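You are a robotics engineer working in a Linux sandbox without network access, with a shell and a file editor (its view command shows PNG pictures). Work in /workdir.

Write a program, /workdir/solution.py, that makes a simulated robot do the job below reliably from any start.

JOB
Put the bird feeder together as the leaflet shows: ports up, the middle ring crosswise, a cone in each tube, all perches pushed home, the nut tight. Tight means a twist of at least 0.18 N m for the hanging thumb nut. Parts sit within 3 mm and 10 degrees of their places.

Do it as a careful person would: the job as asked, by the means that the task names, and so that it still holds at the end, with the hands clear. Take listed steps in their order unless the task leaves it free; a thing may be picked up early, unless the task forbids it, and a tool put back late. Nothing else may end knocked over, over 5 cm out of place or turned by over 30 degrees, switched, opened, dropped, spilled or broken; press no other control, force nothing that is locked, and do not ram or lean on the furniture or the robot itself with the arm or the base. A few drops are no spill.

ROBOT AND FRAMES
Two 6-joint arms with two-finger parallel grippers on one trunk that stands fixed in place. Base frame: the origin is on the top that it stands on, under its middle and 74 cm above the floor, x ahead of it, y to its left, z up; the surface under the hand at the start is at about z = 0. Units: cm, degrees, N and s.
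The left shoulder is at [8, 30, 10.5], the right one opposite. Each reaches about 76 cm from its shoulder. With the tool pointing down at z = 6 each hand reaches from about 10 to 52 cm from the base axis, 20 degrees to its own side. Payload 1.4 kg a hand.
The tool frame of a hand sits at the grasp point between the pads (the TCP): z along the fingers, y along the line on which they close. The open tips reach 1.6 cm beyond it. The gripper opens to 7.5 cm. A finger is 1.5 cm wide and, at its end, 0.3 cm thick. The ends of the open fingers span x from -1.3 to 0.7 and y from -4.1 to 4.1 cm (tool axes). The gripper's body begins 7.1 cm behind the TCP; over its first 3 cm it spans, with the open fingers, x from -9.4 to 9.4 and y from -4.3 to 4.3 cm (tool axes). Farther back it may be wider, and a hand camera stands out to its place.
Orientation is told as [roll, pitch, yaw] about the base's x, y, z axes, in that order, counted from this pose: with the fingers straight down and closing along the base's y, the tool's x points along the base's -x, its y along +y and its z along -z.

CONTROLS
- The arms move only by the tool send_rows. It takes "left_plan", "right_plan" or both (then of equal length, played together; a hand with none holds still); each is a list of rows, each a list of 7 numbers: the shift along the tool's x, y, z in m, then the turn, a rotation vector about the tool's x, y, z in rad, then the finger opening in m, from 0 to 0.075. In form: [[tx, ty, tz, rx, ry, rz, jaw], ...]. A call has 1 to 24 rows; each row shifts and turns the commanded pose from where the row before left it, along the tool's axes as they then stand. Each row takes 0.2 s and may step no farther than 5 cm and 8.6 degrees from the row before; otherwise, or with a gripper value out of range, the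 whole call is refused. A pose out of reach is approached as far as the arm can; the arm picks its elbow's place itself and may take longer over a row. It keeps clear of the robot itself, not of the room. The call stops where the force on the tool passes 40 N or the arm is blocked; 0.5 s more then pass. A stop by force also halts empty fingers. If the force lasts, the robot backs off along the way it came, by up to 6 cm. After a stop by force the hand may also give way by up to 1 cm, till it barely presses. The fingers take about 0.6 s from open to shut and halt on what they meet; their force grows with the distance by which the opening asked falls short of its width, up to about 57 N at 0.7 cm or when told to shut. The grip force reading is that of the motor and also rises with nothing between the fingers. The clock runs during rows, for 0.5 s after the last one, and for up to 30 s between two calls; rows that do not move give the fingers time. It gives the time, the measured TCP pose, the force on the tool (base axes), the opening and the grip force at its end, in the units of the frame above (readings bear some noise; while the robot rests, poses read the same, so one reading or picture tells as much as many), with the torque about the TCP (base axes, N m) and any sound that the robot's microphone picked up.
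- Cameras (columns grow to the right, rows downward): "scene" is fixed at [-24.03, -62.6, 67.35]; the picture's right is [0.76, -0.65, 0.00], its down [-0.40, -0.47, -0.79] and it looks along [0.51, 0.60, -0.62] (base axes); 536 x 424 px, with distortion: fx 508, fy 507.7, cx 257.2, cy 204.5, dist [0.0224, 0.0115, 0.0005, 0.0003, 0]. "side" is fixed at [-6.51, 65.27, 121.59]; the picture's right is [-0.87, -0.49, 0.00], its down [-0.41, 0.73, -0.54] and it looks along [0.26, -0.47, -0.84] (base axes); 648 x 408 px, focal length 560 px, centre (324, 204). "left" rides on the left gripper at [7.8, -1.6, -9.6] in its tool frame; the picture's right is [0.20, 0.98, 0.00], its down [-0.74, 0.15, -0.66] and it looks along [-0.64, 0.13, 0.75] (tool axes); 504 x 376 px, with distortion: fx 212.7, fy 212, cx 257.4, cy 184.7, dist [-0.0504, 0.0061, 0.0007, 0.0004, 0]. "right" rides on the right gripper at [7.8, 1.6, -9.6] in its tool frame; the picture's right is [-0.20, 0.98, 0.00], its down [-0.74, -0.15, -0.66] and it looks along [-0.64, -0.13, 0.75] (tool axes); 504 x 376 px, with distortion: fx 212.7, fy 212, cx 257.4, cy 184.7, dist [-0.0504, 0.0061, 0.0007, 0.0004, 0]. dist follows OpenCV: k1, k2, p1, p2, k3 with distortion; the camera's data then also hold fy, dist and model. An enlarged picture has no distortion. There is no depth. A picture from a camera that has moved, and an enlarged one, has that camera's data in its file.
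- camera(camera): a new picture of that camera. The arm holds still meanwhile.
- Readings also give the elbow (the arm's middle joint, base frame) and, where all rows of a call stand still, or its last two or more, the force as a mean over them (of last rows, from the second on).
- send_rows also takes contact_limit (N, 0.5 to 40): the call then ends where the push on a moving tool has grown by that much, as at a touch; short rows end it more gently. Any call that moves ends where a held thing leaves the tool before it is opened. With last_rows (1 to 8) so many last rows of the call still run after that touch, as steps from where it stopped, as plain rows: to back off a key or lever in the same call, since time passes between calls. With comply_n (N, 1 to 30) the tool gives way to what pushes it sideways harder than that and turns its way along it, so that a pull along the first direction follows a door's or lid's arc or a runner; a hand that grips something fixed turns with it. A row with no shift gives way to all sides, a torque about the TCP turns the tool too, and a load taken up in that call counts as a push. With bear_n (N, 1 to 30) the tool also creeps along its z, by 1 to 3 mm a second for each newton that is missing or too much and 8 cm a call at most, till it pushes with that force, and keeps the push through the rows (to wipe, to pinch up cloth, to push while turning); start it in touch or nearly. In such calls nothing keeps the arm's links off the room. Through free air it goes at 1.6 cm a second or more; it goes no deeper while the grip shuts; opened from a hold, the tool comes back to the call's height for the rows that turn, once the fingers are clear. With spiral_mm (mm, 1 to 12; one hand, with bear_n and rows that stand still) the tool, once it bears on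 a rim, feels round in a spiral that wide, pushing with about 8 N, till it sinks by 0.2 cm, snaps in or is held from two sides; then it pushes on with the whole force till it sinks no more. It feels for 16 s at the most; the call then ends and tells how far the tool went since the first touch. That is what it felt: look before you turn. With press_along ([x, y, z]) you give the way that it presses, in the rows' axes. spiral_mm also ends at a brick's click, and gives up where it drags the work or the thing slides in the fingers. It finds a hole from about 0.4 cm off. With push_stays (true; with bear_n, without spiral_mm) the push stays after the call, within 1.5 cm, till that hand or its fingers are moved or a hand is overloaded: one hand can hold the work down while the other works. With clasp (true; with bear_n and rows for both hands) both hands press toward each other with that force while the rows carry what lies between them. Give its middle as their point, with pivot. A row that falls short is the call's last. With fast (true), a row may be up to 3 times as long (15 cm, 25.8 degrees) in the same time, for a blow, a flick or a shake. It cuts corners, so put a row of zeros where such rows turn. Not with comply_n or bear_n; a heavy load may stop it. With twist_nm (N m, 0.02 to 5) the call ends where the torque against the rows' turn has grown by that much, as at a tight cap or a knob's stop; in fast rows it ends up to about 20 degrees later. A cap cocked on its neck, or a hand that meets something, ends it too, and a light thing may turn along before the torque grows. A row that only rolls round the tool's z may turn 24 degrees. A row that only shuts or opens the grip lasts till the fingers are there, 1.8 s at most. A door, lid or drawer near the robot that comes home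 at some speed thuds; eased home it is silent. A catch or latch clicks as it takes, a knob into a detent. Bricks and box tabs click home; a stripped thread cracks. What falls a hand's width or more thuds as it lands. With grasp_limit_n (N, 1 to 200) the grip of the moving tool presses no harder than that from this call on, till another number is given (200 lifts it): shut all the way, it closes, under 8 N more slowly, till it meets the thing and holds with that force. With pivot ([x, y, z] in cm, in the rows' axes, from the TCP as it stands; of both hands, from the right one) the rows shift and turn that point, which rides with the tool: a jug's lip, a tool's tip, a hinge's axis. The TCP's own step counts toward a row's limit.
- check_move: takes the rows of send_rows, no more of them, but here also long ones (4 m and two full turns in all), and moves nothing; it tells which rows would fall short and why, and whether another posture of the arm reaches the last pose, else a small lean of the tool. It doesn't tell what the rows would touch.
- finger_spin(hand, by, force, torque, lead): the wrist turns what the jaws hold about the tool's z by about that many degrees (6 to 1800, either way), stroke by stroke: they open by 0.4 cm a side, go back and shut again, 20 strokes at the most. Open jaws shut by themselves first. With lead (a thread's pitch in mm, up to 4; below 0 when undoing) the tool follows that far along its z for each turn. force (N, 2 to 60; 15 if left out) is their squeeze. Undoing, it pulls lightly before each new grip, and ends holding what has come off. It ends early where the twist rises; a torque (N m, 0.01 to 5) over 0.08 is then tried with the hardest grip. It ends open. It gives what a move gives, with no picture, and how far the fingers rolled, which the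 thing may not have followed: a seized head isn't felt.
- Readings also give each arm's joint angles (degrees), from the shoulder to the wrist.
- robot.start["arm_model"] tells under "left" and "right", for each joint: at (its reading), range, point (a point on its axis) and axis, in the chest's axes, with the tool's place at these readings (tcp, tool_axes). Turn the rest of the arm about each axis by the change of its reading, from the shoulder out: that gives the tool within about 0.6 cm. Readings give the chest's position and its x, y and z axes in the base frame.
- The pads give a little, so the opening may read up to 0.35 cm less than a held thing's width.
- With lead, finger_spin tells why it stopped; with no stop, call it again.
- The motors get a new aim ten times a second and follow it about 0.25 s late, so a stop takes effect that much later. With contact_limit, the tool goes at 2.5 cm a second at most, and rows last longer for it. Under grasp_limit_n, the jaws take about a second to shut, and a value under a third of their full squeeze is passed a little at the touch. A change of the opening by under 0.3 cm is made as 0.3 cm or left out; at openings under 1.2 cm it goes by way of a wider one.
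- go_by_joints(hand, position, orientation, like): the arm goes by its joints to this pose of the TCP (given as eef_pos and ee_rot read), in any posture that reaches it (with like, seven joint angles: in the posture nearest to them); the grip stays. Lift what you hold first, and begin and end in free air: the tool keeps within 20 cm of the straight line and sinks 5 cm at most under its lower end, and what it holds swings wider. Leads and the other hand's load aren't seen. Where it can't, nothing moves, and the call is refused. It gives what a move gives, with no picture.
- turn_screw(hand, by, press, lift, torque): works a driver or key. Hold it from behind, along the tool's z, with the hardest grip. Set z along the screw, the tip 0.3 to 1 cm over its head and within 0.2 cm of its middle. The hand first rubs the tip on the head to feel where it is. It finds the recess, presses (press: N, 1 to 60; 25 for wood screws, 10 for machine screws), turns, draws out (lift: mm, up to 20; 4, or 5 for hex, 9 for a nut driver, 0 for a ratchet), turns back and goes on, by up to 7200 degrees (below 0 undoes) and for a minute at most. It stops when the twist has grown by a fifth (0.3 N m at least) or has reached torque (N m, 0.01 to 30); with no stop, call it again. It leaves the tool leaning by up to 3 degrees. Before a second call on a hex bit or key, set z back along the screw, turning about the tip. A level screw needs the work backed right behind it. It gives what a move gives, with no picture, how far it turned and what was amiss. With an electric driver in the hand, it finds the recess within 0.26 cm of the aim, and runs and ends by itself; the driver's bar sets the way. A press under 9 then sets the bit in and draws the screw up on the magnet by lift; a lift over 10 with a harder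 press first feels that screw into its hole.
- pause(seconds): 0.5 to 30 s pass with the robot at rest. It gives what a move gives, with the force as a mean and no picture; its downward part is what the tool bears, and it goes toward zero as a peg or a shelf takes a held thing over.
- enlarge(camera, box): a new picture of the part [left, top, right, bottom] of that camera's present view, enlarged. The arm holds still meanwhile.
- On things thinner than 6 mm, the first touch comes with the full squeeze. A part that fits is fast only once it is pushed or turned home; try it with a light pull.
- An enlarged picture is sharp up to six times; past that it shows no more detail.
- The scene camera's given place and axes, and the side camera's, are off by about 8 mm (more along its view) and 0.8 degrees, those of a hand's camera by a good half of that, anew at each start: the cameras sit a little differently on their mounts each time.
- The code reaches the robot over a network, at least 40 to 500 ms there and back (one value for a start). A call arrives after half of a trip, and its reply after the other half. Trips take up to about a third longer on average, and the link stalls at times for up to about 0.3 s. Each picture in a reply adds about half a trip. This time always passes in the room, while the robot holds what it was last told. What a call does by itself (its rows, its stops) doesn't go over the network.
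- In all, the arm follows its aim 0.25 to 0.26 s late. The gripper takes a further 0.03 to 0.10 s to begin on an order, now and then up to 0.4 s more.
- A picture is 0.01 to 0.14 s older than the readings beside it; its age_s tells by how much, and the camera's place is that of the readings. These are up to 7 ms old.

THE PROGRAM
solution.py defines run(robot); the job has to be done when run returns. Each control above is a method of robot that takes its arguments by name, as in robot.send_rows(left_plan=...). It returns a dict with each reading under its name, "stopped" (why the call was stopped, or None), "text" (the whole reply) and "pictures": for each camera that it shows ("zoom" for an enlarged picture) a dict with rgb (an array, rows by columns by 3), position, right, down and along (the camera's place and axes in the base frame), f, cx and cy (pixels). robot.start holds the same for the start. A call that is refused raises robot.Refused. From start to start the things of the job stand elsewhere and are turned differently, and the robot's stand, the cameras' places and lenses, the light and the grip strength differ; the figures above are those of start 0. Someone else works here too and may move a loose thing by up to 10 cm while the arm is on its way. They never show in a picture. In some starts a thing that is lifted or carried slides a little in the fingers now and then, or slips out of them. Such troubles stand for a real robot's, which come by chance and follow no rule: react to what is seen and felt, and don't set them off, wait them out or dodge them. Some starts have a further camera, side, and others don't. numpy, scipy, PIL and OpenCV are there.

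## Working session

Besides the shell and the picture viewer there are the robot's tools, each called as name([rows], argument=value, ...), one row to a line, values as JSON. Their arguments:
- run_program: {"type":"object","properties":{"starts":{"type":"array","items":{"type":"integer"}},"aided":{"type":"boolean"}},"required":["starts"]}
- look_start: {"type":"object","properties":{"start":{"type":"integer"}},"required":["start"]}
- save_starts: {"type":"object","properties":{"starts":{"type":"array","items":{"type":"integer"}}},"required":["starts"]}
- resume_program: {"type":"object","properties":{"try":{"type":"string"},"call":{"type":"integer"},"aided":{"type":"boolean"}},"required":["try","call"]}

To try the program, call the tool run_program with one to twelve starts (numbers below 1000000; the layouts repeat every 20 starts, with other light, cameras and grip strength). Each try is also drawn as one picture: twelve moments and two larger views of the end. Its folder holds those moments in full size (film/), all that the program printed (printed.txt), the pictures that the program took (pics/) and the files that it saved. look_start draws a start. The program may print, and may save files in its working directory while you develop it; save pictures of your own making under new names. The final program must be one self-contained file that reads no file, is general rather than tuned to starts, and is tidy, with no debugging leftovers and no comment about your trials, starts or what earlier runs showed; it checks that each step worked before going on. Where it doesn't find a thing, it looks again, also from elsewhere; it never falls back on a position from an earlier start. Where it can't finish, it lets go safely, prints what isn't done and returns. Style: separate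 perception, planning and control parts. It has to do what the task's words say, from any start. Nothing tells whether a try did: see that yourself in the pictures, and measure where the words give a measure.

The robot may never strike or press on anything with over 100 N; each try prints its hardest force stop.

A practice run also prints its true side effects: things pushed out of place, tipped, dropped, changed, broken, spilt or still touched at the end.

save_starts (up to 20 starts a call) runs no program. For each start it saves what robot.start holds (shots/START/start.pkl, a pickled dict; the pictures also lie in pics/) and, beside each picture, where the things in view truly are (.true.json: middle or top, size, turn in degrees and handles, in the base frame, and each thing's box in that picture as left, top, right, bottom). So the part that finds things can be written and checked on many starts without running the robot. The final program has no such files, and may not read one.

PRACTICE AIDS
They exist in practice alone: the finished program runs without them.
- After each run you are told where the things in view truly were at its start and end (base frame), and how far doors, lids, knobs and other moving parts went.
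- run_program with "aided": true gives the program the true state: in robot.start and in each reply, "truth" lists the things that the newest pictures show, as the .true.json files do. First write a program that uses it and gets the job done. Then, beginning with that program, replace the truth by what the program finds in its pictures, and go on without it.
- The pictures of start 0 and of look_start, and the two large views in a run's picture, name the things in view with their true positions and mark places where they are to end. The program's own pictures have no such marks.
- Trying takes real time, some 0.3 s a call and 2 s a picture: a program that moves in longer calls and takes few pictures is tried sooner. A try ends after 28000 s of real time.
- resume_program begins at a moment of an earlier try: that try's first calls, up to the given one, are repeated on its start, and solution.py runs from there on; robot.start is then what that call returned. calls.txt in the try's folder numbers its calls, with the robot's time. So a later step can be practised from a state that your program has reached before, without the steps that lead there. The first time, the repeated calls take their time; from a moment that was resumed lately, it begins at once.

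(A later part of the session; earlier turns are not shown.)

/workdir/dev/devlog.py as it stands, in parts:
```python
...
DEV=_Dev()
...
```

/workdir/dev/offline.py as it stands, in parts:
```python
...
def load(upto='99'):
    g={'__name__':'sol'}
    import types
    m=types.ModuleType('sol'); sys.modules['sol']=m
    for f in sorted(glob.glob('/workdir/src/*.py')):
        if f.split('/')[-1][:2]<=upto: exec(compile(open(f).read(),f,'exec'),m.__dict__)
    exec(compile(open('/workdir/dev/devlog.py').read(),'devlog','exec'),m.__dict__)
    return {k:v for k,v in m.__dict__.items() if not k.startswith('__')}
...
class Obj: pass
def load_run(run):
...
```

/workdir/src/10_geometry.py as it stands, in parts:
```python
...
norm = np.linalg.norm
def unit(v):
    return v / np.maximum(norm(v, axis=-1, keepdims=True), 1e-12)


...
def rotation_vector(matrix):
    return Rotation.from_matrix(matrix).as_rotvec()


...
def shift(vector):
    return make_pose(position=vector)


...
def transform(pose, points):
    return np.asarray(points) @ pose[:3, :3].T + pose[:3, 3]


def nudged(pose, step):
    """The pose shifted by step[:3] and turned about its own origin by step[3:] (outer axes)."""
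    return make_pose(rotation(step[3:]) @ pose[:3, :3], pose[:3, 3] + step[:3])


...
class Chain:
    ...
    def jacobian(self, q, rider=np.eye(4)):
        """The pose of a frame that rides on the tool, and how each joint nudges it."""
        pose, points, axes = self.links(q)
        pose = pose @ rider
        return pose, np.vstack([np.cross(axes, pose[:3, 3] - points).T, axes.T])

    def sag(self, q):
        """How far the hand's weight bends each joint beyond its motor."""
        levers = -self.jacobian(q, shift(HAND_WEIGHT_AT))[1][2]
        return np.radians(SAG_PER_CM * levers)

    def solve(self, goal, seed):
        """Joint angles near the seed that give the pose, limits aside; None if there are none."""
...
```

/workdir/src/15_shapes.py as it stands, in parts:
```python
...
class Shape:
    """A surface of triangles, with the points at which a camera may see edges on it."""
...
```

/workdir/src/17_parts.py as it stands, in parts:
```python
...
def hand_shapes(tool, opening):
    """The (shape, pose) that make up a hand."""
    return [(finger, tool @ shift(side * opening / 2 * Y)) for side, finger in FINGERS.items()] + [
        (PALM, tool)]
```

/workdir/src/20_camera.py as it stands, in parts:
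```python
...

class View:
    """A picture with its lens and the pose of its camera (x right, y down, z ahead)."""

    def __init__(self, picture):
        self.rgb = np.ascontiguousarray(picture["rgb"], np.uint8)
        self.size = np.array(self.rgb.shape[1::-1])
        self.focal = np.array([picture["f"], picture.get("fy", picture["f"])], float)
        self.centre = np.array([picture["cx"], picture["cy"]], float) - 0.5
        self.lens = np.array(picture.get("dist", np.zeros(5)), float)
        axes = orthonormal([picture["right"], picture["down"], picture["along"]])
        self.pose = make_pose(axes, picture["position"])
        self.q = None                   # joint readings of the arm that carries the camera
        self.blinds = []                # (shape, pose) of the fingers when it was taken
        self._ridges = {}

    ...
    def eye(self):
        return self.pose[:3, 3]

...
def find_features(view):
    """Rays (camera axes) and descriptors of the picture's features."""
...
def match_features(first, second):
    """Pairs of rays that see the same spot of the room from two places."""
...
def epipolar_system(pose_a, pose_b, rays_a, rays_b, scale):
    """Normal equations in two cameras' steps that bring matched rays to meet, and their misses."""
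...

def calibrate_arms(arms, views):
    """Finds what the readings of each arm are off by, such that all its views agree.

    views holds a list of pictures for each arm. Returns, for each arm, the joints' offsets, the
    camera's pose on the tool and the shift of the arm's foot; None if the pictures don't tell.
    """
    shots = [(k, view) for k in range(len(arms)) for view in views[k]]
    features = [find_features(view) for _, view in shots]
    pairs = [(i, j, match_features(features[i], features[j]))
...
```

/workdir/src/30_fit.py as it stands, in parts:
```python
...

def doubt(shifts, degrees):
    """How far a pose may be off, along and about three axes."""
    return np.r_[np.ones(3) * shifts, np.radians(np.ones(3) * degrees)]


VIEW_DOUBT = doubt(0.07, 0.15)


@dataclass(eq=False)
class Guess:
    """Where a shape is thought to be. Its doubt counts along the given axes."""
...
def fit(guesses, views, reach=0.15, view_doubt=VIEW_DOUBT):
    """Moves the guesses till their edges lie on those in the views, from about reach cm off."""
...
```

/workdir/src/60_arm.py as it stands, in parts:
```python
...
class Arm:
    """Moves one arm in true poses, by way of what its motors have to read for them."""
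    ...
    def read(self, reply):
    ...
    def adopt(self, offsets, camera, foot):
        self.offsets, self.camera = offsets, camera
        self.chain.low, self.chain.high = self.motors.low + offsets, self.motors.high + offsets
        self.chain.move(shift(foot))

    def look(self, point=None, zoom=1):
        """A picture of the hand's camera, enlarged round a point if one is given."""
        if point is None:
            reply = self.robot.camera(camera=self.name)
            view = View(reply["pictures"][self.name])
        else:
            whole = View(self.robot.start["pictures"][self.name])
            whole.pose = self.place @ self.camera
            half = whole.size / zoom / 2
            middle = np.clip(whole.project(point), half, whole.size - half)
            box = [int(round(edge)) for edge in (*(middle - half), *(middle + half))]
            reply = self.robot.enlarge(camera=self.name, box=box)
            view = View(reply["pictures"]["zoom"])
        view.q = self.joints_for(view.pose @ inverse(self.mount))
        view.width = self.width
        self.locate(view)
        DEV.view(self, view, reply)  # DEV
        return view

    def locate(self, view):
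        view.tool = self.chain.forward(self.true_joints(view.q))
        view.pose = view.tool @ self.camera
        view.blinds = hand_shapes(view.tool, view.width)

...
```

View /workdir/dev/m.png

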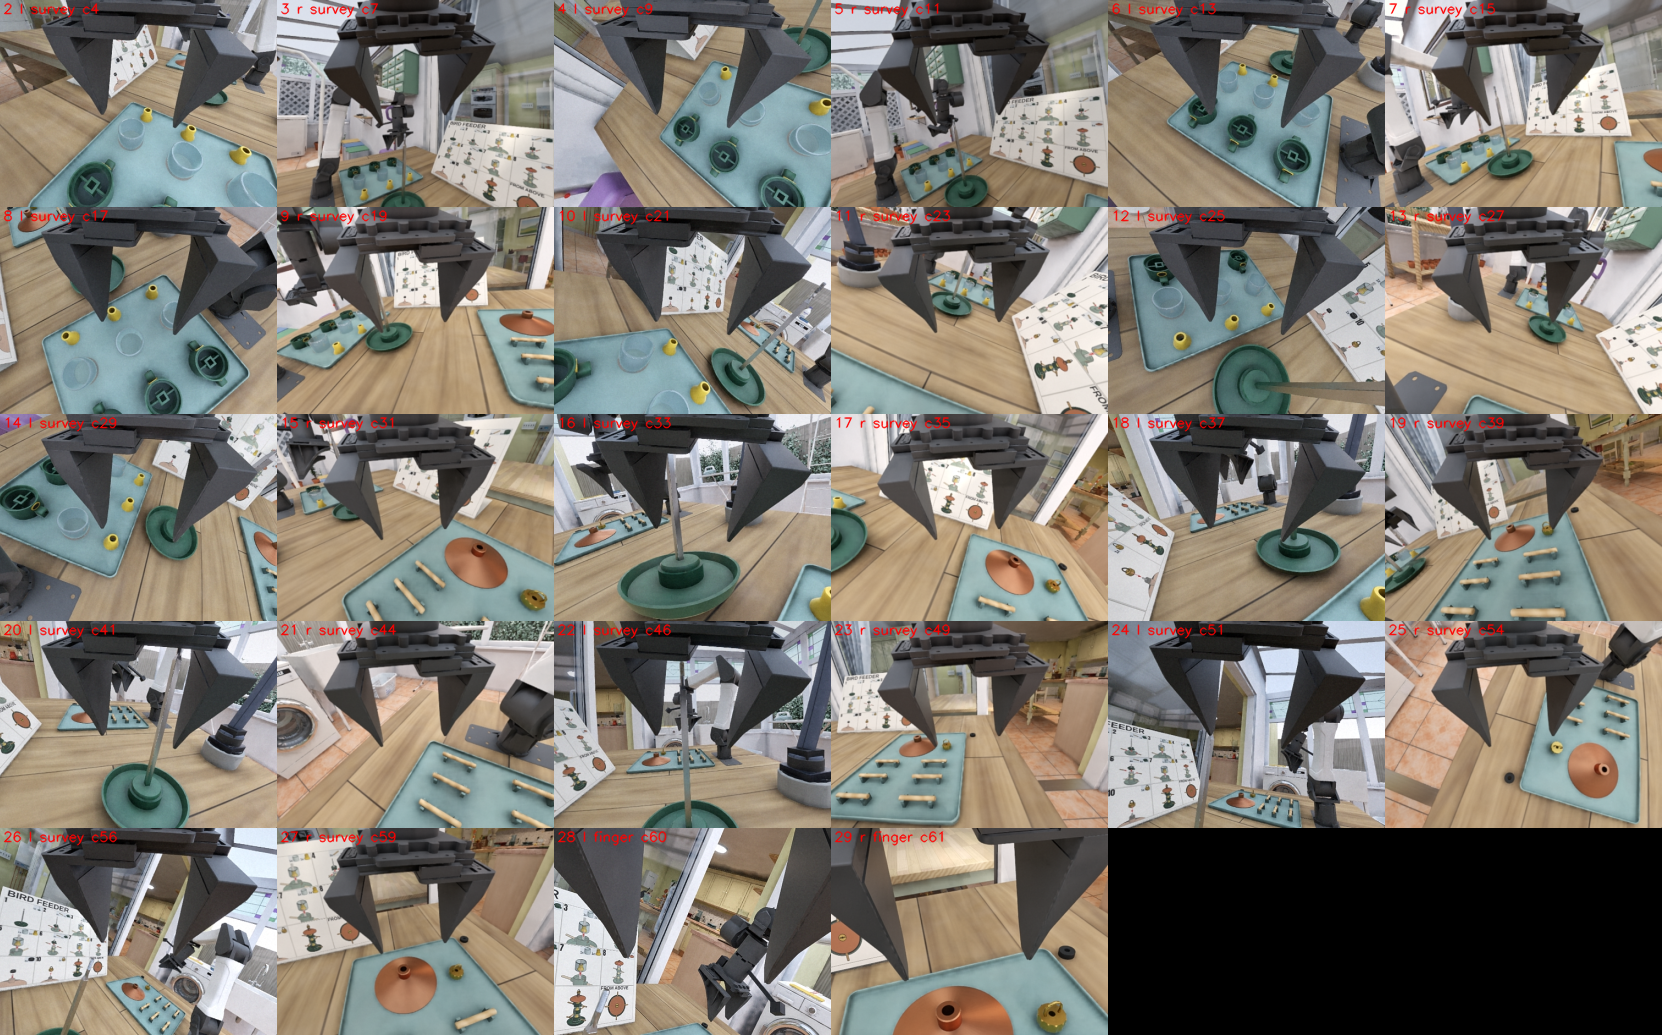

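```bash
cd /workdir
python3 - <<'EOF'
s=open('/workdir/src/20_camera.py').read()
a=s.index('def calibrate_arms')
s=s[:a]+'''def match_views(views):
    """(first view, second view, matched rays) for all pairs of views that overlap."""
    features = [find_features(view) for view in views]
    pairs = [(i, j, match_features(features[i], features[j]))
             for i, j in itertools.combinations(range(len(views)), 2)]
    return [(i, j, rays) for i, j, rays in pairs if rays is not None]


def calibrate_arms(arms, views, pairs):
    """Finds what the readings of each arm are off by, such that all the hands' views agree.

    Returns, for each arm, the joints' offsets, the camera's pose on the tool and the shift of the
    arm's foot; None if the pictures don't tell.
    """
    if len(pairs) < len(views):
        return None
    arm_doubt = np.r_[np.radians([2, 1, 1, 4, 4, 4]), CAMERA_DOUBT, [1.5, 1.5, 0.4]]
    play = np.radians([0.1, 0.05, 0.05, 0.05, 0.1, 0.1])
    stiffness = np.r_[np.tile(arm_doubt, len(arms)), np.tile(play, len(views))] ** -2
    values = np.zeros(len(stiffness))
    by_arm, by_view = values[:15 * len(arms)].reshape(-1, 15), values[15 * len(arms):].reshape(-1, 6)
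    for scale in np.r_[np.geomspace(0.05, 0.0015, 12), [0.0015] * 12]:
        poses, chain_rule = [], np.zeros((len(views), 6, len(values)))
        for i, view in enumerate(views):
            k = [arm.name for arm in arms].index(view.hand)
            chain, mount = arms[k].motors, nudged(arms[k].camera, by_arm[k, 6:12])
            q = view.q + by_arm[k, :6] + chain.sag(view.q) + by_view[i]
            pose, by_joint = chain.jacobian(q, mount)
            poses.append(shift(by_arm[k, 12:]) @ pose)
            by_mount = np.kron(np.eye(2), pose[:3, :3] @ mount[:3, :3].T)
            chain_rule[i, :, 15 * k:15 * k + 15] = np.c_[by_joint, by_mount, np.eye(6, 3)]
            chain_rule[i, :, 15 * len(arms) + 6 * i:][:, :6] = by_joint
        curvature, slope, misses = np.zeros((6 * len(views),) * 2), np.zeros(6 * len(views)), []
        for i, j, rays in pairs:
            block, pull, miss = epipolar_system(poses[i], poses[j], *rays, scale)
            places = np.r_[6 * i:6 * i + 6, 6 * j:6 * j + 6]
            curvature[np.ix_(places, places)] += block
            slope[places] += pull
            misses.append(miss)
        chain_rule = chain_rule.reshape(-1, len(values))
        values -= np.linalg.solve(chain_rule.T @ curvature @ chain_rule + np.diag(stiffness),
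                                  chain_rule.T @ slope + stiffness * values)
    print("cal", len(pairs), np.degrees(np.median(np.abs(np.concatenate(misses)))).round(3), np.degrees(by_view.std(0)), *[f"\\n   {np.degrees(v[:6])} {v[6:9]} {np.degrees(v[9:12])} {v[12:]}" for v in by_arm])  # DEV
    if np.median(np.abs(np.concatenate(misses))) > 0.003:
        return None
    return [(v[:6], nudged(arm.camera, v[6:12]), v[12:]) for arm, v in zip(arms, by_arm)]


def triangulate(views, pairs):
    """The spots of the room where matched rays meet at a fair angle."""
    spots = []
    for i, j, rays in pairs:
        a, b = rays[0] @ views[i].pose[:3, :3].T, rays[1] @ views[j].pose[:3, :3].T
        baseline, normal = views[j].eye - views[i].eye, np.cross(a, b)
        depth = np.sum(np.cross(baseline, b) * normal, 1) / np.sum(normal ** 2, 1)
        good = (norm(normal, axis=1) > 0.2) & (depth > 12) & (np.abs(unit(normal) @ baseline) < 0.3)
        spots.append((views[i].eye + a * depth[:, None])[good])
    return np.concatenate(spots)

'''
s=s.replace('''        self.q = None                   # joint readings of the arm that carries the camera
''','''        self.hand = self.q = None       # the arm that carries the camera, and its joint readings
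''').replace('''class View:''','''def doubt(shifts, degrees):
    """How far a pose may be off, along and about three axes."""
    return np.r_[np.ones(3) * shifts, np.radians(np.ones(3) * degrees)]


CAMERA_DOUBT = doubt(0.7, 0.4)
VIEW_DOUBT = doubt(0.07, 0.15)


class View:''')
open('/workdir/src/20_camera.py','w').write(s)
s=open('/workdir/src/30_fit.py').read()
s=s[:s.index('def doubt')]+s[s.index('@dataclass'):]
open('/workdir/src/30_fit.py','w').write(s)
s=open('/workdir/src/60_arm.py').read().replace("view.width = self.width","view.hand, view.width = self.name, self.width")
open('/workdir/src/60_arm.py','w').write(s)
EOF
cd dev; cat > t13.py <<'EOF'
from offline import *
import os,copy
def setup(s):
    Lg=load_run(f'/workdir/runs/012_start{s}'); r=Obj(); r.start=pickle.load(open(f'/workdir/shots/{s}/start.pkl','rb')); A={h:Arm(r,h) for h in('left','right')}
    for v in Lg['views']: v.hand=v.h
    V=[v for v in Lg['views'] if v.tag!='finger']; f=f'/workdir/runs/012_start{s}/pairs.pkl'
    if not os.path.exists(f): t=time.time(); pickle.dump(match_views(V),open(f,'wb')); print('match',time.time()-t)
    return Lg,A,V,pickle.load(open(f,'rb'))
if __name__=='__main__':
  for s in sys.argv[1:]:
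    Lg,A,V,pairs=setup(s); c=calibrate_arms(list(A.values()),V,pairs)
    for a,x in zip(A.values(),c): a.adopt(*x)
    for v in Lg['views']: A[v.h].locate(v)
    P=triangulate(V,pairs); T=P[(np.abs(P[:,2])<2)&(P[:,0]>0)&(P[:,0]<60)&(np.abs(P[:,1])<70)]; w=np.ones(len(T))
    for k in range(20): M=np.c_[T[:,:2]-[30,0],np.ones(len(T))]; x=np.linalg.lstsq(M*w[:,None],T[:,2]*w,rcond=None)[0]; w=1/np.hypot(M@x-T[:,2],.1)
    print(s,'table',len(T),np.degrees(x[:2]),x[2].round(2),'mad',np.median(np.abs(M@x-T[:,2])).round(2))
    F=Shape(*(transform(p,sh.faces) for sh,p in hand_shapes(np.eye(4),7.49)[:2]),spacing=.15)
    for h,a in A.items():
        W=[]
        for v in Lg['views'][-10:]:
            if v.h==h: u=copy.copy(v); u.pose=a.camera; u.blinds=[]; W.append(u)
        g=Guess(F,np.eye(4),doubt(.5,2)); fit([g],W,.3,doubt(.001,.001)); print('   finger',h,g.pose[:3,3],np.degrees(rotation_vector(g.pose[:3,:3])),g.support.round(2))
EOF
(OMP_NUM_THREADS=1 python3 t13.py 1 4 10 > o1.txt 2>&1 &  OMP_NUM_THREADS=1 python3 t13.py 12 13 18 > o2.txt 2>&1; wait); cat o1.txt o2.txt
```

```text
match 20.454328298568726
cal 199 0.038 [0.06 0.02 0.03 0.02 0.05 0.04] 
   [ 0.46  0.23 -0.93 -1.77  1.19  4.83] [ 0.18 -0.42 -0.07] [-0.09 -0.44 -0.02] [-0.48  0.09 -0.07] 
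   [-0.66  0.7  -0.9   0.76 -0.66 -2.24] [-0.03 -0.31 -1.04] [ 0.22  0.19 -0.  ] [ 0.48 -0.09  0.07]
1 table 704 [ 4.44 -0.09] -0.74 mad 0.36
   finger left [-0.17 -0.06  0.01] [-0.26 -0.36 -0.45] 0.49
   finger right [-0.11 -0.11 -0.15] [ 0.27 -0.27  0.43] 0.45
match 18.091846227645874
cal 144 0.037 [0.06 0.02 0.03 0.02 0.04 0.04] 
   [-1.1   0.44 -0.28  2.42 -0.71  1.62] [-0.5   0.46  0.8 ] [ 0.13 -0.24 -0.04] [0.62 0.49 0.02] 
   [ 0.56  0.23 -0.58 -2.61 -1.73  2.08] [ 0.34  0.34 -0.6 ] [0.29 0.22 0.  ] [-0.62 -0.49 -0.02]
4 table 385 [4.09 0.12] -0.24 mad 0.47
   finger left [-0.15  0.13 -0.03] [-0.31 -0.28  0.13] 0.48
   finger right [-0.17  0.19  0.04] [ 0.06 -0.52  0.39] 0.49
match 16.730708122253418
cal 188 0.039 [0.07 0.03 0.03 0.02 0.04 0.04] 
   [ 0.56  0.84 -0.45 -2.23  0.24  1.25] [ 0.17  0.14 -0.22] [ 0.36 -0.32 -0.02] [ 0.27 -0.07  0.09] 
   [-0.28  0.1  -0.05 -1.91  2.09  0.68] [ 0.06 -0.12  0.08] [ 0.24 -0.27  0.02] [-0.27  0.07 -0.09]
10 table 519 [2.19 0.84] 0.09 mad 0.63
   finger left [-0.19  0.11  0.03] [-0.12 -0.39  0.09] 0.5
   finger right [-0.13  0.11  0.05] [ 0.26 -0.6   0.26] 0.46
match 26.257812023162842
cal 174 0.038 [0.06 0.02 0.02 0.02 0.04 0.04] 
   [ 0.89  0.17  0.12 -2.91 -1.13 -0.88] [-0.7   0.44  0.86] [ 0.41  0.15 -0.02] [-0.56 -0.02  0.27] 
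   [-0.38  0.24 -0.15  2.8   2.23 -1.15] [-0.49 -0.1   0.26] [ 0.05  0.36 -0.01] [ 0.56  0.02 -0.27]
12 table 449 [3.98 0.3 ] -0.5 mad 0.5
   finger left [-0.16 -0.04 -0.09] [-0.04 -0.16 -0.51] 0.5
   finger right [-0.17 -0.12 -0.22] [ 0.58 -0.35  0.82] 0.48
match 18.85364270210266
cal 235 0.036 [0.07 0.02 0.02 0.02 0.06 0.05] 
   [ 1.06 -0.21 -0.3   1.26  0.64  2.42] [ 0.92 -0.6  -0.45] [0.14 0.48 0.01] [ 0.76  0.1  -0.11] 
   [-0.99 -0.09 -0.12  0.82  0.6   4.62] [ 0.45 -0.15  0.18] [-0.38  0.65  0.06] [-0.76 -0.1   0.11]
13 table 740 [3.24 0.69] -0.22 mad 0.39
   finger left [-0.27  0.07 -0.1 ] [-0.25 -0.31  0.19] 0.51
   finger right [-0.3   0.01 -0.01] [ 0.22 -0.57  0.37] 0.48
match 15.716105937957764
cal 200 0.038 [0.07 0.02 0.03 0.02 0.05 0.05] 
   [-0.15  0.01 -0.43 -1.78 -2.38  0.73] [-0.24  0.09  0.78] [ 0.33 -0.1  -0.01] [ 0.65 -0.28 -0.14] 
   [-0.78  0.34 -0.76 -2.71  1.97 -4.56] [ 0.04 -0.33  0.02] [ 0.03 -0.12 -0.02] [-0.65  0.28  0.14]
18 table 549 [ 4.56 -0.46] -0.52 mad 0.45
   finger left [-0.17 -0.09 -0.02] [-0.29 -0.32 -0.51] 0.51
   finger right [ 0.02 -0.05 -0.03] [ 0.15 -0.76  0.33] 0.5
```

```bash
cd /workdir; ls -la . src dev runs; wc -l src/*.py
```

```text
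.:
total 96
drwxr-xr-x  9 agent agent  4096 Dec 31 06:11 .
drwxr-xr-x 22 root  root   4096 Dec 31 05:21 ..
drwxr-xr-x  2 agent agent  4096 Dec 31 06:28 __pycache__
drwxr-xr-x  2 agent agent  4096 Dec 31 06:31 dev
drwxr-xr-x  2 agent agent  4096 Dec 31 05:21 pics
drwxr-xr-x 19 agent agent  4096 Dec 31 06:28 runs
drwxr-xr-x 22 agent agent  4096 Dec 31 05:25 shots
-rw-r--r--  1 agent agent 50034 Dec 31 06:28 solution.py
drwxr-xr-x  2 agent agent  4096 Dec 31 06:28 src
drwxr-xr-x  3 agent agent  4096 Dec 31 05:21 start0

dev:
total 11132
drwxr-xr-x 2 agent agent    4096 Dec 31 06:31 .
drwxr-xr-x 9 agent agent    4096 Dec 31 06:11 ..
-rwxr-xr-x 1 agent agent     169 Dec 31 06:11 build.sh
-rw-r--r-- 1 agent agent     503 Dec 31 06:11 cal0.py
-rw-r--r-- 1 agent agent    2295 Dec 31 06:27 devlog.py
-rw-r--r-- 1 agent agent    1278 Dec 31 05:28 e1.py
-rw-r--r-- 1 agent agent    1714 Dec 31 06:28 e10.py
-rw-r--r-- 1 agent agent     763 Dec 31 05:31 e2.py
-rw-r--r-- 1 agent agent    1595 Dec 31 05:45 e3.py
-rw-r--r-- 1 agent agent     727 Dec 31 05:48 e4.py
-rw-r--r-- 1 agent agent    1338 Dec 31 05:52 e5.py
-rw-r--r-- 1 agent agent    2378 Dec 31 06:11 e6.py
-rw-r--r-- 1 agent agent    1835 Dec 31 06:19 e7.py
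-rw-r--r-- 1 agent agent    1656 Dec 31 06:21 e8.py
-rw-r--r-- 1 agent agent     961 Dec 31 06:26 e9.py
-rw-r--r-- 1 agent agent    3093 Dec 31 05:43 fitk.py
-rw-r--r-- 1 agent agent    1953 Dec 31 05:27 kin.py
-rw-r--r-- 1 agent agent    2060 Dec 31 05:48 lib0.py
-rw-r--r-- 1 agent agent 2866200 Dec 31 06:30 m.png
-rw-r--r-- 1 agent agent 1580555 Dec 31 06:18 m2.png
-rw-r--r-- 1 agent agent     616 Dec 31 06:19 m_base.py
-rw-r--r-- 1 agent agent    1491 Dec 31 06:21 m_finger.py
-rw-r--r-- 1 agent agent    1075 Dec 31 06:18 m_rest.py
-rw-r--r-- 1 agent agent     901 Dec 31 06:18 m_ring.py
-rw-r--r-- 1 agent agent    2131 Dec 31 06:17 measure.py
-rw-r--r-- 1 agent agent     435 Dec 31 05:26 montage.py
-rw-r--r-- 1 agent agent    1300 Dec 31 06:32 o1.txt
-rw-r--r-- 1 agent agent    1302 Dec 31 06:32 o2.txt
-rw-r--r-- 1 agent agent    2794 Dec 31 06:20 offline.py
-rw-r--r-- 1 agent agent    1458 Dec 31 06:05 old.py
-rw-r--r-- 1 agent agent     646 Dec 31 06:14 pics.py
-rw-r--r-- 1 agent agent     947 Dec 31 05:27 reach.py
-rw-r--r-- 1 agent agent 3331457 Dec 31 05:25 scene_a.png
-rw-r--r-- 1 agent agent 3426184 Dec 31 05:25 scene_b.png
-rw-r--r-- 1 agent agent    4155 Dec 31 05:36 sfm.py
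-rw-r--r-- 1 agent agent     608 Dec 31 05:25 show_truth.py
-rw-r--r-- 1 agent agent     318 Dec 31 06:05 t1.py
-rw-r--r-- 1 agent agent     384 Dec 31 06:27 t10.py
-rw-r--r-- 1 agent agent     658 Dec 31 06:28 t11.py
-rw-r--r-- 1 agent agent     259 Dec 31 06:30 t12.py
-rw-r--r-- 1 agent agent    1499 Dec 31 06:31 t13.py
-rw-r--r-- 1 agent agent    1181 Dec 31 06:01 t2.py
-rw-r--r-- 1 agent agent    3313 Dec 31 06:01 t3.py
-rw-r--r-- 1 agent agent    1013 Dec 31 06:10 t4.py
-rw-r--r-- 1 agent agent     675 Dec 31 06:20 t5.py
-rw-r--r-- 1 agent agent     500 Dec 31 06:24 t6.py
-rw-r--r-- 1 agent agent     680 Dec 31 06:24 t7.py
-rw-r--r-- 1 agent agent     703 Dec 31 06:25 t8.py
-rw-r--r-- 1 agent agent     643 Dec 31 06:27 t9.py

runs:
total 76
drwxr-xr-x 19 agent agent 4096 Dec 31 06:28 .
drwxr-xr-x  9 agent agent 4096 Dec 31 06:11 ..
drwxr-xr-x  4 agent agent 4096 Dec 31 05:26 002_start9
drwxr-xr-x  4 agent agent 4096 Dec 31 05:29 003_start0
drwxr-xr-x  4 agent agent 4096 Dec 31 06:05 004_start0
drwxr-xr-x  4 agent agent 4096 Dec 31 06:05 004_start7
drwxr-xr-x  4 agent agent 4096 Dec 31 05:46 005_start0
drwxr-xr-x  4 agent agent 4096 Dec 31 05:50 006_start0
drwxr-xr-x  4 agent agent 4096 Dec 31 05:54 007_start0
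drwxr-xr-x  4 agent agent 4096 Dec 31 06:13 008_start0
drwxr-xr-x  4 agent agent 4096 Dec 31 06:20 009_start0
drwxr-xr-x  4 agent agent 4096 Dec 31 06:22 010_start0
drwxr-xr-x  4 agent agent 4096 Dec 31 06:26 011_start0
drwxr-xr-x  4 agent agent 4096 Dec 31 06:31 012_start1
drwxr-xr-x  4 agent agent 4096 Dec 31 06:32 012_start10
drwxr-xr-x  4 agent agent 4096 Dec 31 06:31 012_start12
drwxr-xr-x  4 agent agent 4096 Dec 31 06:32 012_start13
drwxr-xr-x  4 agent agent 4096 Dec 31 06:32 012_start18
drwxr-xr-x  4 agent agent 4096 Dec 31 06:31 012_start4

src:
total 72
drwxr-xr-x 2 agent agent  4096 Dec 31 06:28 .
drwxr-xr-x 9 agent agent  4096 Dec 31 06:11 ..
-rw-r--r-- 1 agent agent   352 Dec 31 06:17 00_head.py
-rw-r--r-- 1 agent agent  6098 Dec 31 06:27 10_geometry.py
-rw-r--r-- 1 agent agent  3510 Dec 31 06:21 15_shapes.py
-rw-r--r-- 1 agent agent  6059 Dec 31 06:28 17_parts.py
-rw-r--r-- 1 agent agent 10422 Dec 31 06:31 20_camera.py
-rw-r--r-- 1 agent agent  6421 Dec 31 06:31 30_fit.py
-rw-r--r-- 1 agent agent  1502 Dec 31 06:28 40_find.py
-rw-r--r-- 1 agent agent  6194 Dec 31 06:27 50_space.py
-rw-r--r-- 1 agent agent  6166 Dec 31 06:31 60_arm.py
   11 src/00_head.py
  161 src/10_geometry.py
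   72 src/15_shapes.py
  139 src/17_parts.py
  202 src/20_camera.py
  122 src/30_fit.py
   33 src/40_find.py
  131 src/50_space.py
  150 src/60_arm.py
 1021 total
```

```bash
cd /workdir; cat src/00_head.py src/10_geometry.py src/15_shapes.py
```

```text
"""Assembles the bird feeder with two arms. Lengths are in cm, poses are 4 x 4 matrices."""
import itertools
from dataclasses import dataclass, field
from functools import cached_property

import cv2
import numpy as np
from scipy.spatial import ConvexHull, cKDTree
from scipy.spatial.distance import cdist
from scipy.spatial.transform import Rotation


# ======================================================================================
# Geometry and kinematics
# ======================================================================================

X, Y, Z = np.eye(3)
FINGERS_DOWN = np.diag([-1.0, 1.0, -1.0, 1.0])
JOINTS = [0, 1, 3, 4, 5, 6]         # the six real joints among the seven readings
UPRIGHT_ARM = np.radians([0, 0, 90, 90, 90, 0])
HAND_WEIGHT_AT = (-4, 0, -14)
SAG_PER_CM = np.array([0, 0.01, 0.017, 0.03, 0.075, 0])
norm = np.linalg.norm


def unit(v):
    return v / np.maximum(norm(v, axis=-1, keepdims=True), 1e-12)


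def rotation(vector):
    return cv2.Rodrigues(np.asarray(vector, float))[0]


def rotation_vector(matrix):
    return Rotation.from_matrix(matrix).as_rotvec()


def make_pose(matrix=np.eye(3), position=(0, 0, 0)):
    pose = np.eye(4)
    pose[:3, :3], pose[:3, 3] = matrix, position
    return pose


def shift(vector):
    return make_pose(position=vector)


def turn(axis, degrees):
    return make_pose(rotation(np.radians(degrees) * axis))


def inverse(pose):
    return make_pose(pose[:3, :3].T, -pose[:3, :3].T @ pose[:3, 3])


def transform(pose, points):
    return np.asarray(points) @ pose[:3, :3].T + pose[:3, 3]


def nudged(pose, step):
    """The pose shifted by step[:3] and turned about its own origin by step[3:] (outer axes)."""
    return make_pose(rotation(step[3:]) @ pose[:3, :3], pose[:3, 3] + step[:3])


def difference(goal, pose):
    """The step that nudges pose to goal."""
    return np.r_[goal[:3, 3] - pose[:3, 3], rotation_vector(goal[:3, :3] @ pose[:3, :3].T)]


def orthonormal(columns):
    u, _, v = np.linalg.svd(np.transpose(columns))
    return u @ v


def heading(vector):
    return np.degrees(np.arctan2(vector[1], vector[0]))


def direction(degrees):
    return turn(Z, degrees)[:3, 0]


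def wrapped(degrees, period=360):
    return (degrees + period / 2) % period - period / 2


def angle_between(a, b):
    return np.degrees(np.arccos(np.clip(unit(a) @ unit(b), -1, 1)))


def hand_pose(position, azimuth, tilt):
    """A tool that closes level and leans from straight down toward the azimuth."""
    return shift(position) @ turn(Z, azimuth) @ turn(Y, -tilt) @ FINGERS_DOWN


class Chain:
    """Kinematics of one arm, kept for its upper arm upright and its fingers straight down."""

    def __init__(self, model, chest):
        self.zero = np.radians(model["at"])[JOINTS]
        self.low, self.high = np.radians(model["range"])[JOINTS].T
        self.points = np.array(model["point"])[JOINTS] + chest
        self.axes = unit(np.array(model["axis"])[JOINTS])
        self.tool = make_pose(orthonormal(model["tool_axes"]), np.array(model["tcp"]) + chest)
        self.tool, self.points, self.axes = self.links(UPRIGHT_ARM)
        self.zero = UPRIGHT_ARM

    def move(self, change):
        """Stands the whole arm elsewhere."""
        self.points, self.tool = transform(change, self.points), change @ self.tool
        self.axes = self.axes @ change[:3, :3].T

    def links(self, q):
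        """The tool's pose, a point on each joint's axis, and those axes."""
        matrix, origin = np.eye(3), np.zeros(3)
        points, axes = np.empty((2, 6, 3))
        for i, angle in enumerate(q - self.zero):
            points[i], axes[i] = matrix @ self.points[i] + origin, matrix @ self.axes[i]
            matrix = matrix @ rotation(self.axes[i] * angle)
            origin = points[i] - matrix @ self.points[i]
        return make_pose(matrix, origin) @ self.tool, points, axes

    def forward(self, q):
        return self.links(q)[0]

    def jacobian(self, q, rider=np.eye(4)):
        """The pose of a frame that rides on the tool, and how each joint nudges it."""
        pose, points, axes = self.links(q)
        pose = pose @ rider
        return pose, np.vstack([np.cross(axes, pose[:3, 3] - points).T, axes.T])

    def sag(self, q):
        """How far the hand's weight bends each joint beyond its motor."""
        levers = -self.jacobian(q, shift(HAND_WEIGHT_AT))[1][2]
        return np.radians(SAG_PER_CM * levers)

    def solve(self, goal, seed):
        """Joint angles near the seed that give the pose, limits aside; None if there are none."""
        q, scale = np.array(seed, float), np.array([0.05, 0.05, 0.05, 1, 1, 1])
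        for _ in range(25):
            pose, jacobian = self.jacobian(q)
            error, jacobian = difference(goal, pose) * scale, jacobian * scale[:, None]
            if norm(error) < 2e-5:
                return q
            step = np.linalg.solve(jacobian.T @ jacobian + 1e-4 * np.eye(6), jacobian.T @ error)
            q += step * min(1, 0.6 / np.abs(step).max())
        return None

    def margin(self, q):
        """Degrees left to the nearest joint limit."""
        return np.degrees(min((q - self.low).min(), (self.high - q).min()))

    def reach(self, goal, margin=2):
        """Elbow-up joint angles for the pose, or None if it is out of reach."""
        foot, shoulder, elbow, wrist, cross, _ = self.points
        drop = wrist[2] - cross[2]
        centre = transform(goal @ inverse(self.tool), wrist - drop * Z) - foot
        swing = turn(Z, heading(centre))[:3, :3]
        bend = swing.T @ goal[:3, :3] @ self.tool[:3, :3].T
        pitch = np.arctan2(bend[0, 2], bend[2, 2])
        roll, spin = np.arcsin(np.clip(-bend[1, 2], -1, 1)), np.arctan2(bend[1, 0], bend[1, 1])
        span = centre @ swing + drop * rotation(pitch * Y)[:, 2] + foot - shoulder
        span, upper, fore = (complex(v[2], v[0]) for v in (span, elbow - shoulder, wrist - elbow))
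        cosine = (abs(span) ** 2 + abs(upper) ** 2 - abs(fore) ** 2) / (2 * abs(span * upper))
        if abs(cosine) > 0.99:
            return None
        lean = np.angle(span / upper) - np.arccos(cosine)
        slope = np.angle((span - upper * np.exp(1j * lean)) / fore)
        angles = [np.radians(heading(centre)), lean, slope - lean, pitch - slope, roll, spin]
        q = self.zero + np.sum(self.axes * [Z, Y, Y, Y, X, Z], 1) * angles
        return self.solve(goal, q) if self.margin(q) >= margin else None


# ======================================================================================
# Shapes
# ======================================================================================

def loft(loops):
    """Triangles that join loops of points: anticlockwise ones, from the bottom up, face outward."""
    lower, upper = np.array(loops[:-1], float), np.array(loops[1:], float)
    a, b, c, d = lower, np.roll(lower, -1, 1), np.roll(upper, -1, 1), upper
    return np.concatenate([np.stack([a, b, c], 2), np.stack([a, c, d], 2)]).reshape(-1, 3, 3)


def lathe(profile, sides=32):
    """A line of (radius, height), with the material on its left, swept round the z axis."""
    circle = np.exp(2j * np.pi * np.arange(sides) / sides) * (1 + 2 / sides ** 2)
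    return loft([[(r * point.real, r * point.imag, z) for point in circle] for r, z in profile])


def blocks(levels):
    """Joins rectangles, each given as (least x, most x, least y, most y, height)."""
    return loft([[(x0, y0, z), (x1, y0, z), (x1, y1, z), (x0, y1, z)]
                 for x0, x1, y0, y1, z in levels])


def square_bar(profile):
    return blocks([(-half, half, -half, half, z) for half, z in profile])


class Shape:
    """A surface of triangles, with the points at which a camera may see edges on it."""

    def __init__(self, *pieces, spacing=0.25):
        faces = np.concatenate(pieces)
        normals = np.cross(faces[:, 1] - faces[:, 0], faces[:, 2] - faces[:, 0])
        areas = norm(normals, axis=1) / 2
        self.faces, self.normals = faces[areas > 1e-9], unit(normals[areas > 1e-9])
        self.areas = areas[areas > 1e-9]
        sides = {}
        for face, normal in zip(self.faces.round(6).tolist(), self.normals):
            for a, b in itertools.combinations(map(tuple, face), 2):
                sides.setdefault((b, a) if (b, a) in sides else (a, b), []).append(normal)
        marks = []
        for ends, beside in sides.items():
            a, b = np.array(ends)
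            first, second = beside[0], beside[-1] if len(beside) > 1 else np.zeros(3)
            if first @ second < 0.9999:
                count = int(norm(b - a) / spacing) + 1
                marks += [(a + (b - a) * (k + 0.5) / count, unit(b - a), first, second)
                          for k in range(count)]
        self.marks, self.tangents, *self.beside = np.transpose(marks, (1, 0, 2))
        self.creased = np.sum(self.beside[0] * self.beside[1], 1) < 0.6

    def outline(self, eye):
        """Indices of the marks that are creases or contours when seen from there."""
        first, second = (np.sum(normals * (eye - self.marks), 1) > 0 for normals in self.beside)
        return np.flatnonzero((first != second) | (self.creased & first))

    def hides(self, points, eye):
        """Which of the points it hides from the eye."""
        corners = self.faces - eye
        corners = corners[np.sum(corners[:, 0] * self.normals, 1) < -1e-4]
        rays = points - eye
        rays = (rays - 0.06 * unit(rays)).T.astype(np.float32)
        shares = np.linalg.inv(corners).transpose(2, 0, 1).astype(np.float32) @ rays
        return np.any((shares.min(0) >= 0) & (shares.sum(0) > 1), axis=0)

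    def sample(self, count):
        """Points spread over the surface."""
        chance = np.random.default_rng(0)
        chosen = np.searchsorted(np.cumsum(self.areas), (np.arange(count) + 0.5) / count * self.areas.sum())
        return np.einsum("nk,nkd->nd", chance.dirichlet(np.ones(3), count), self.faces[chosen])
```

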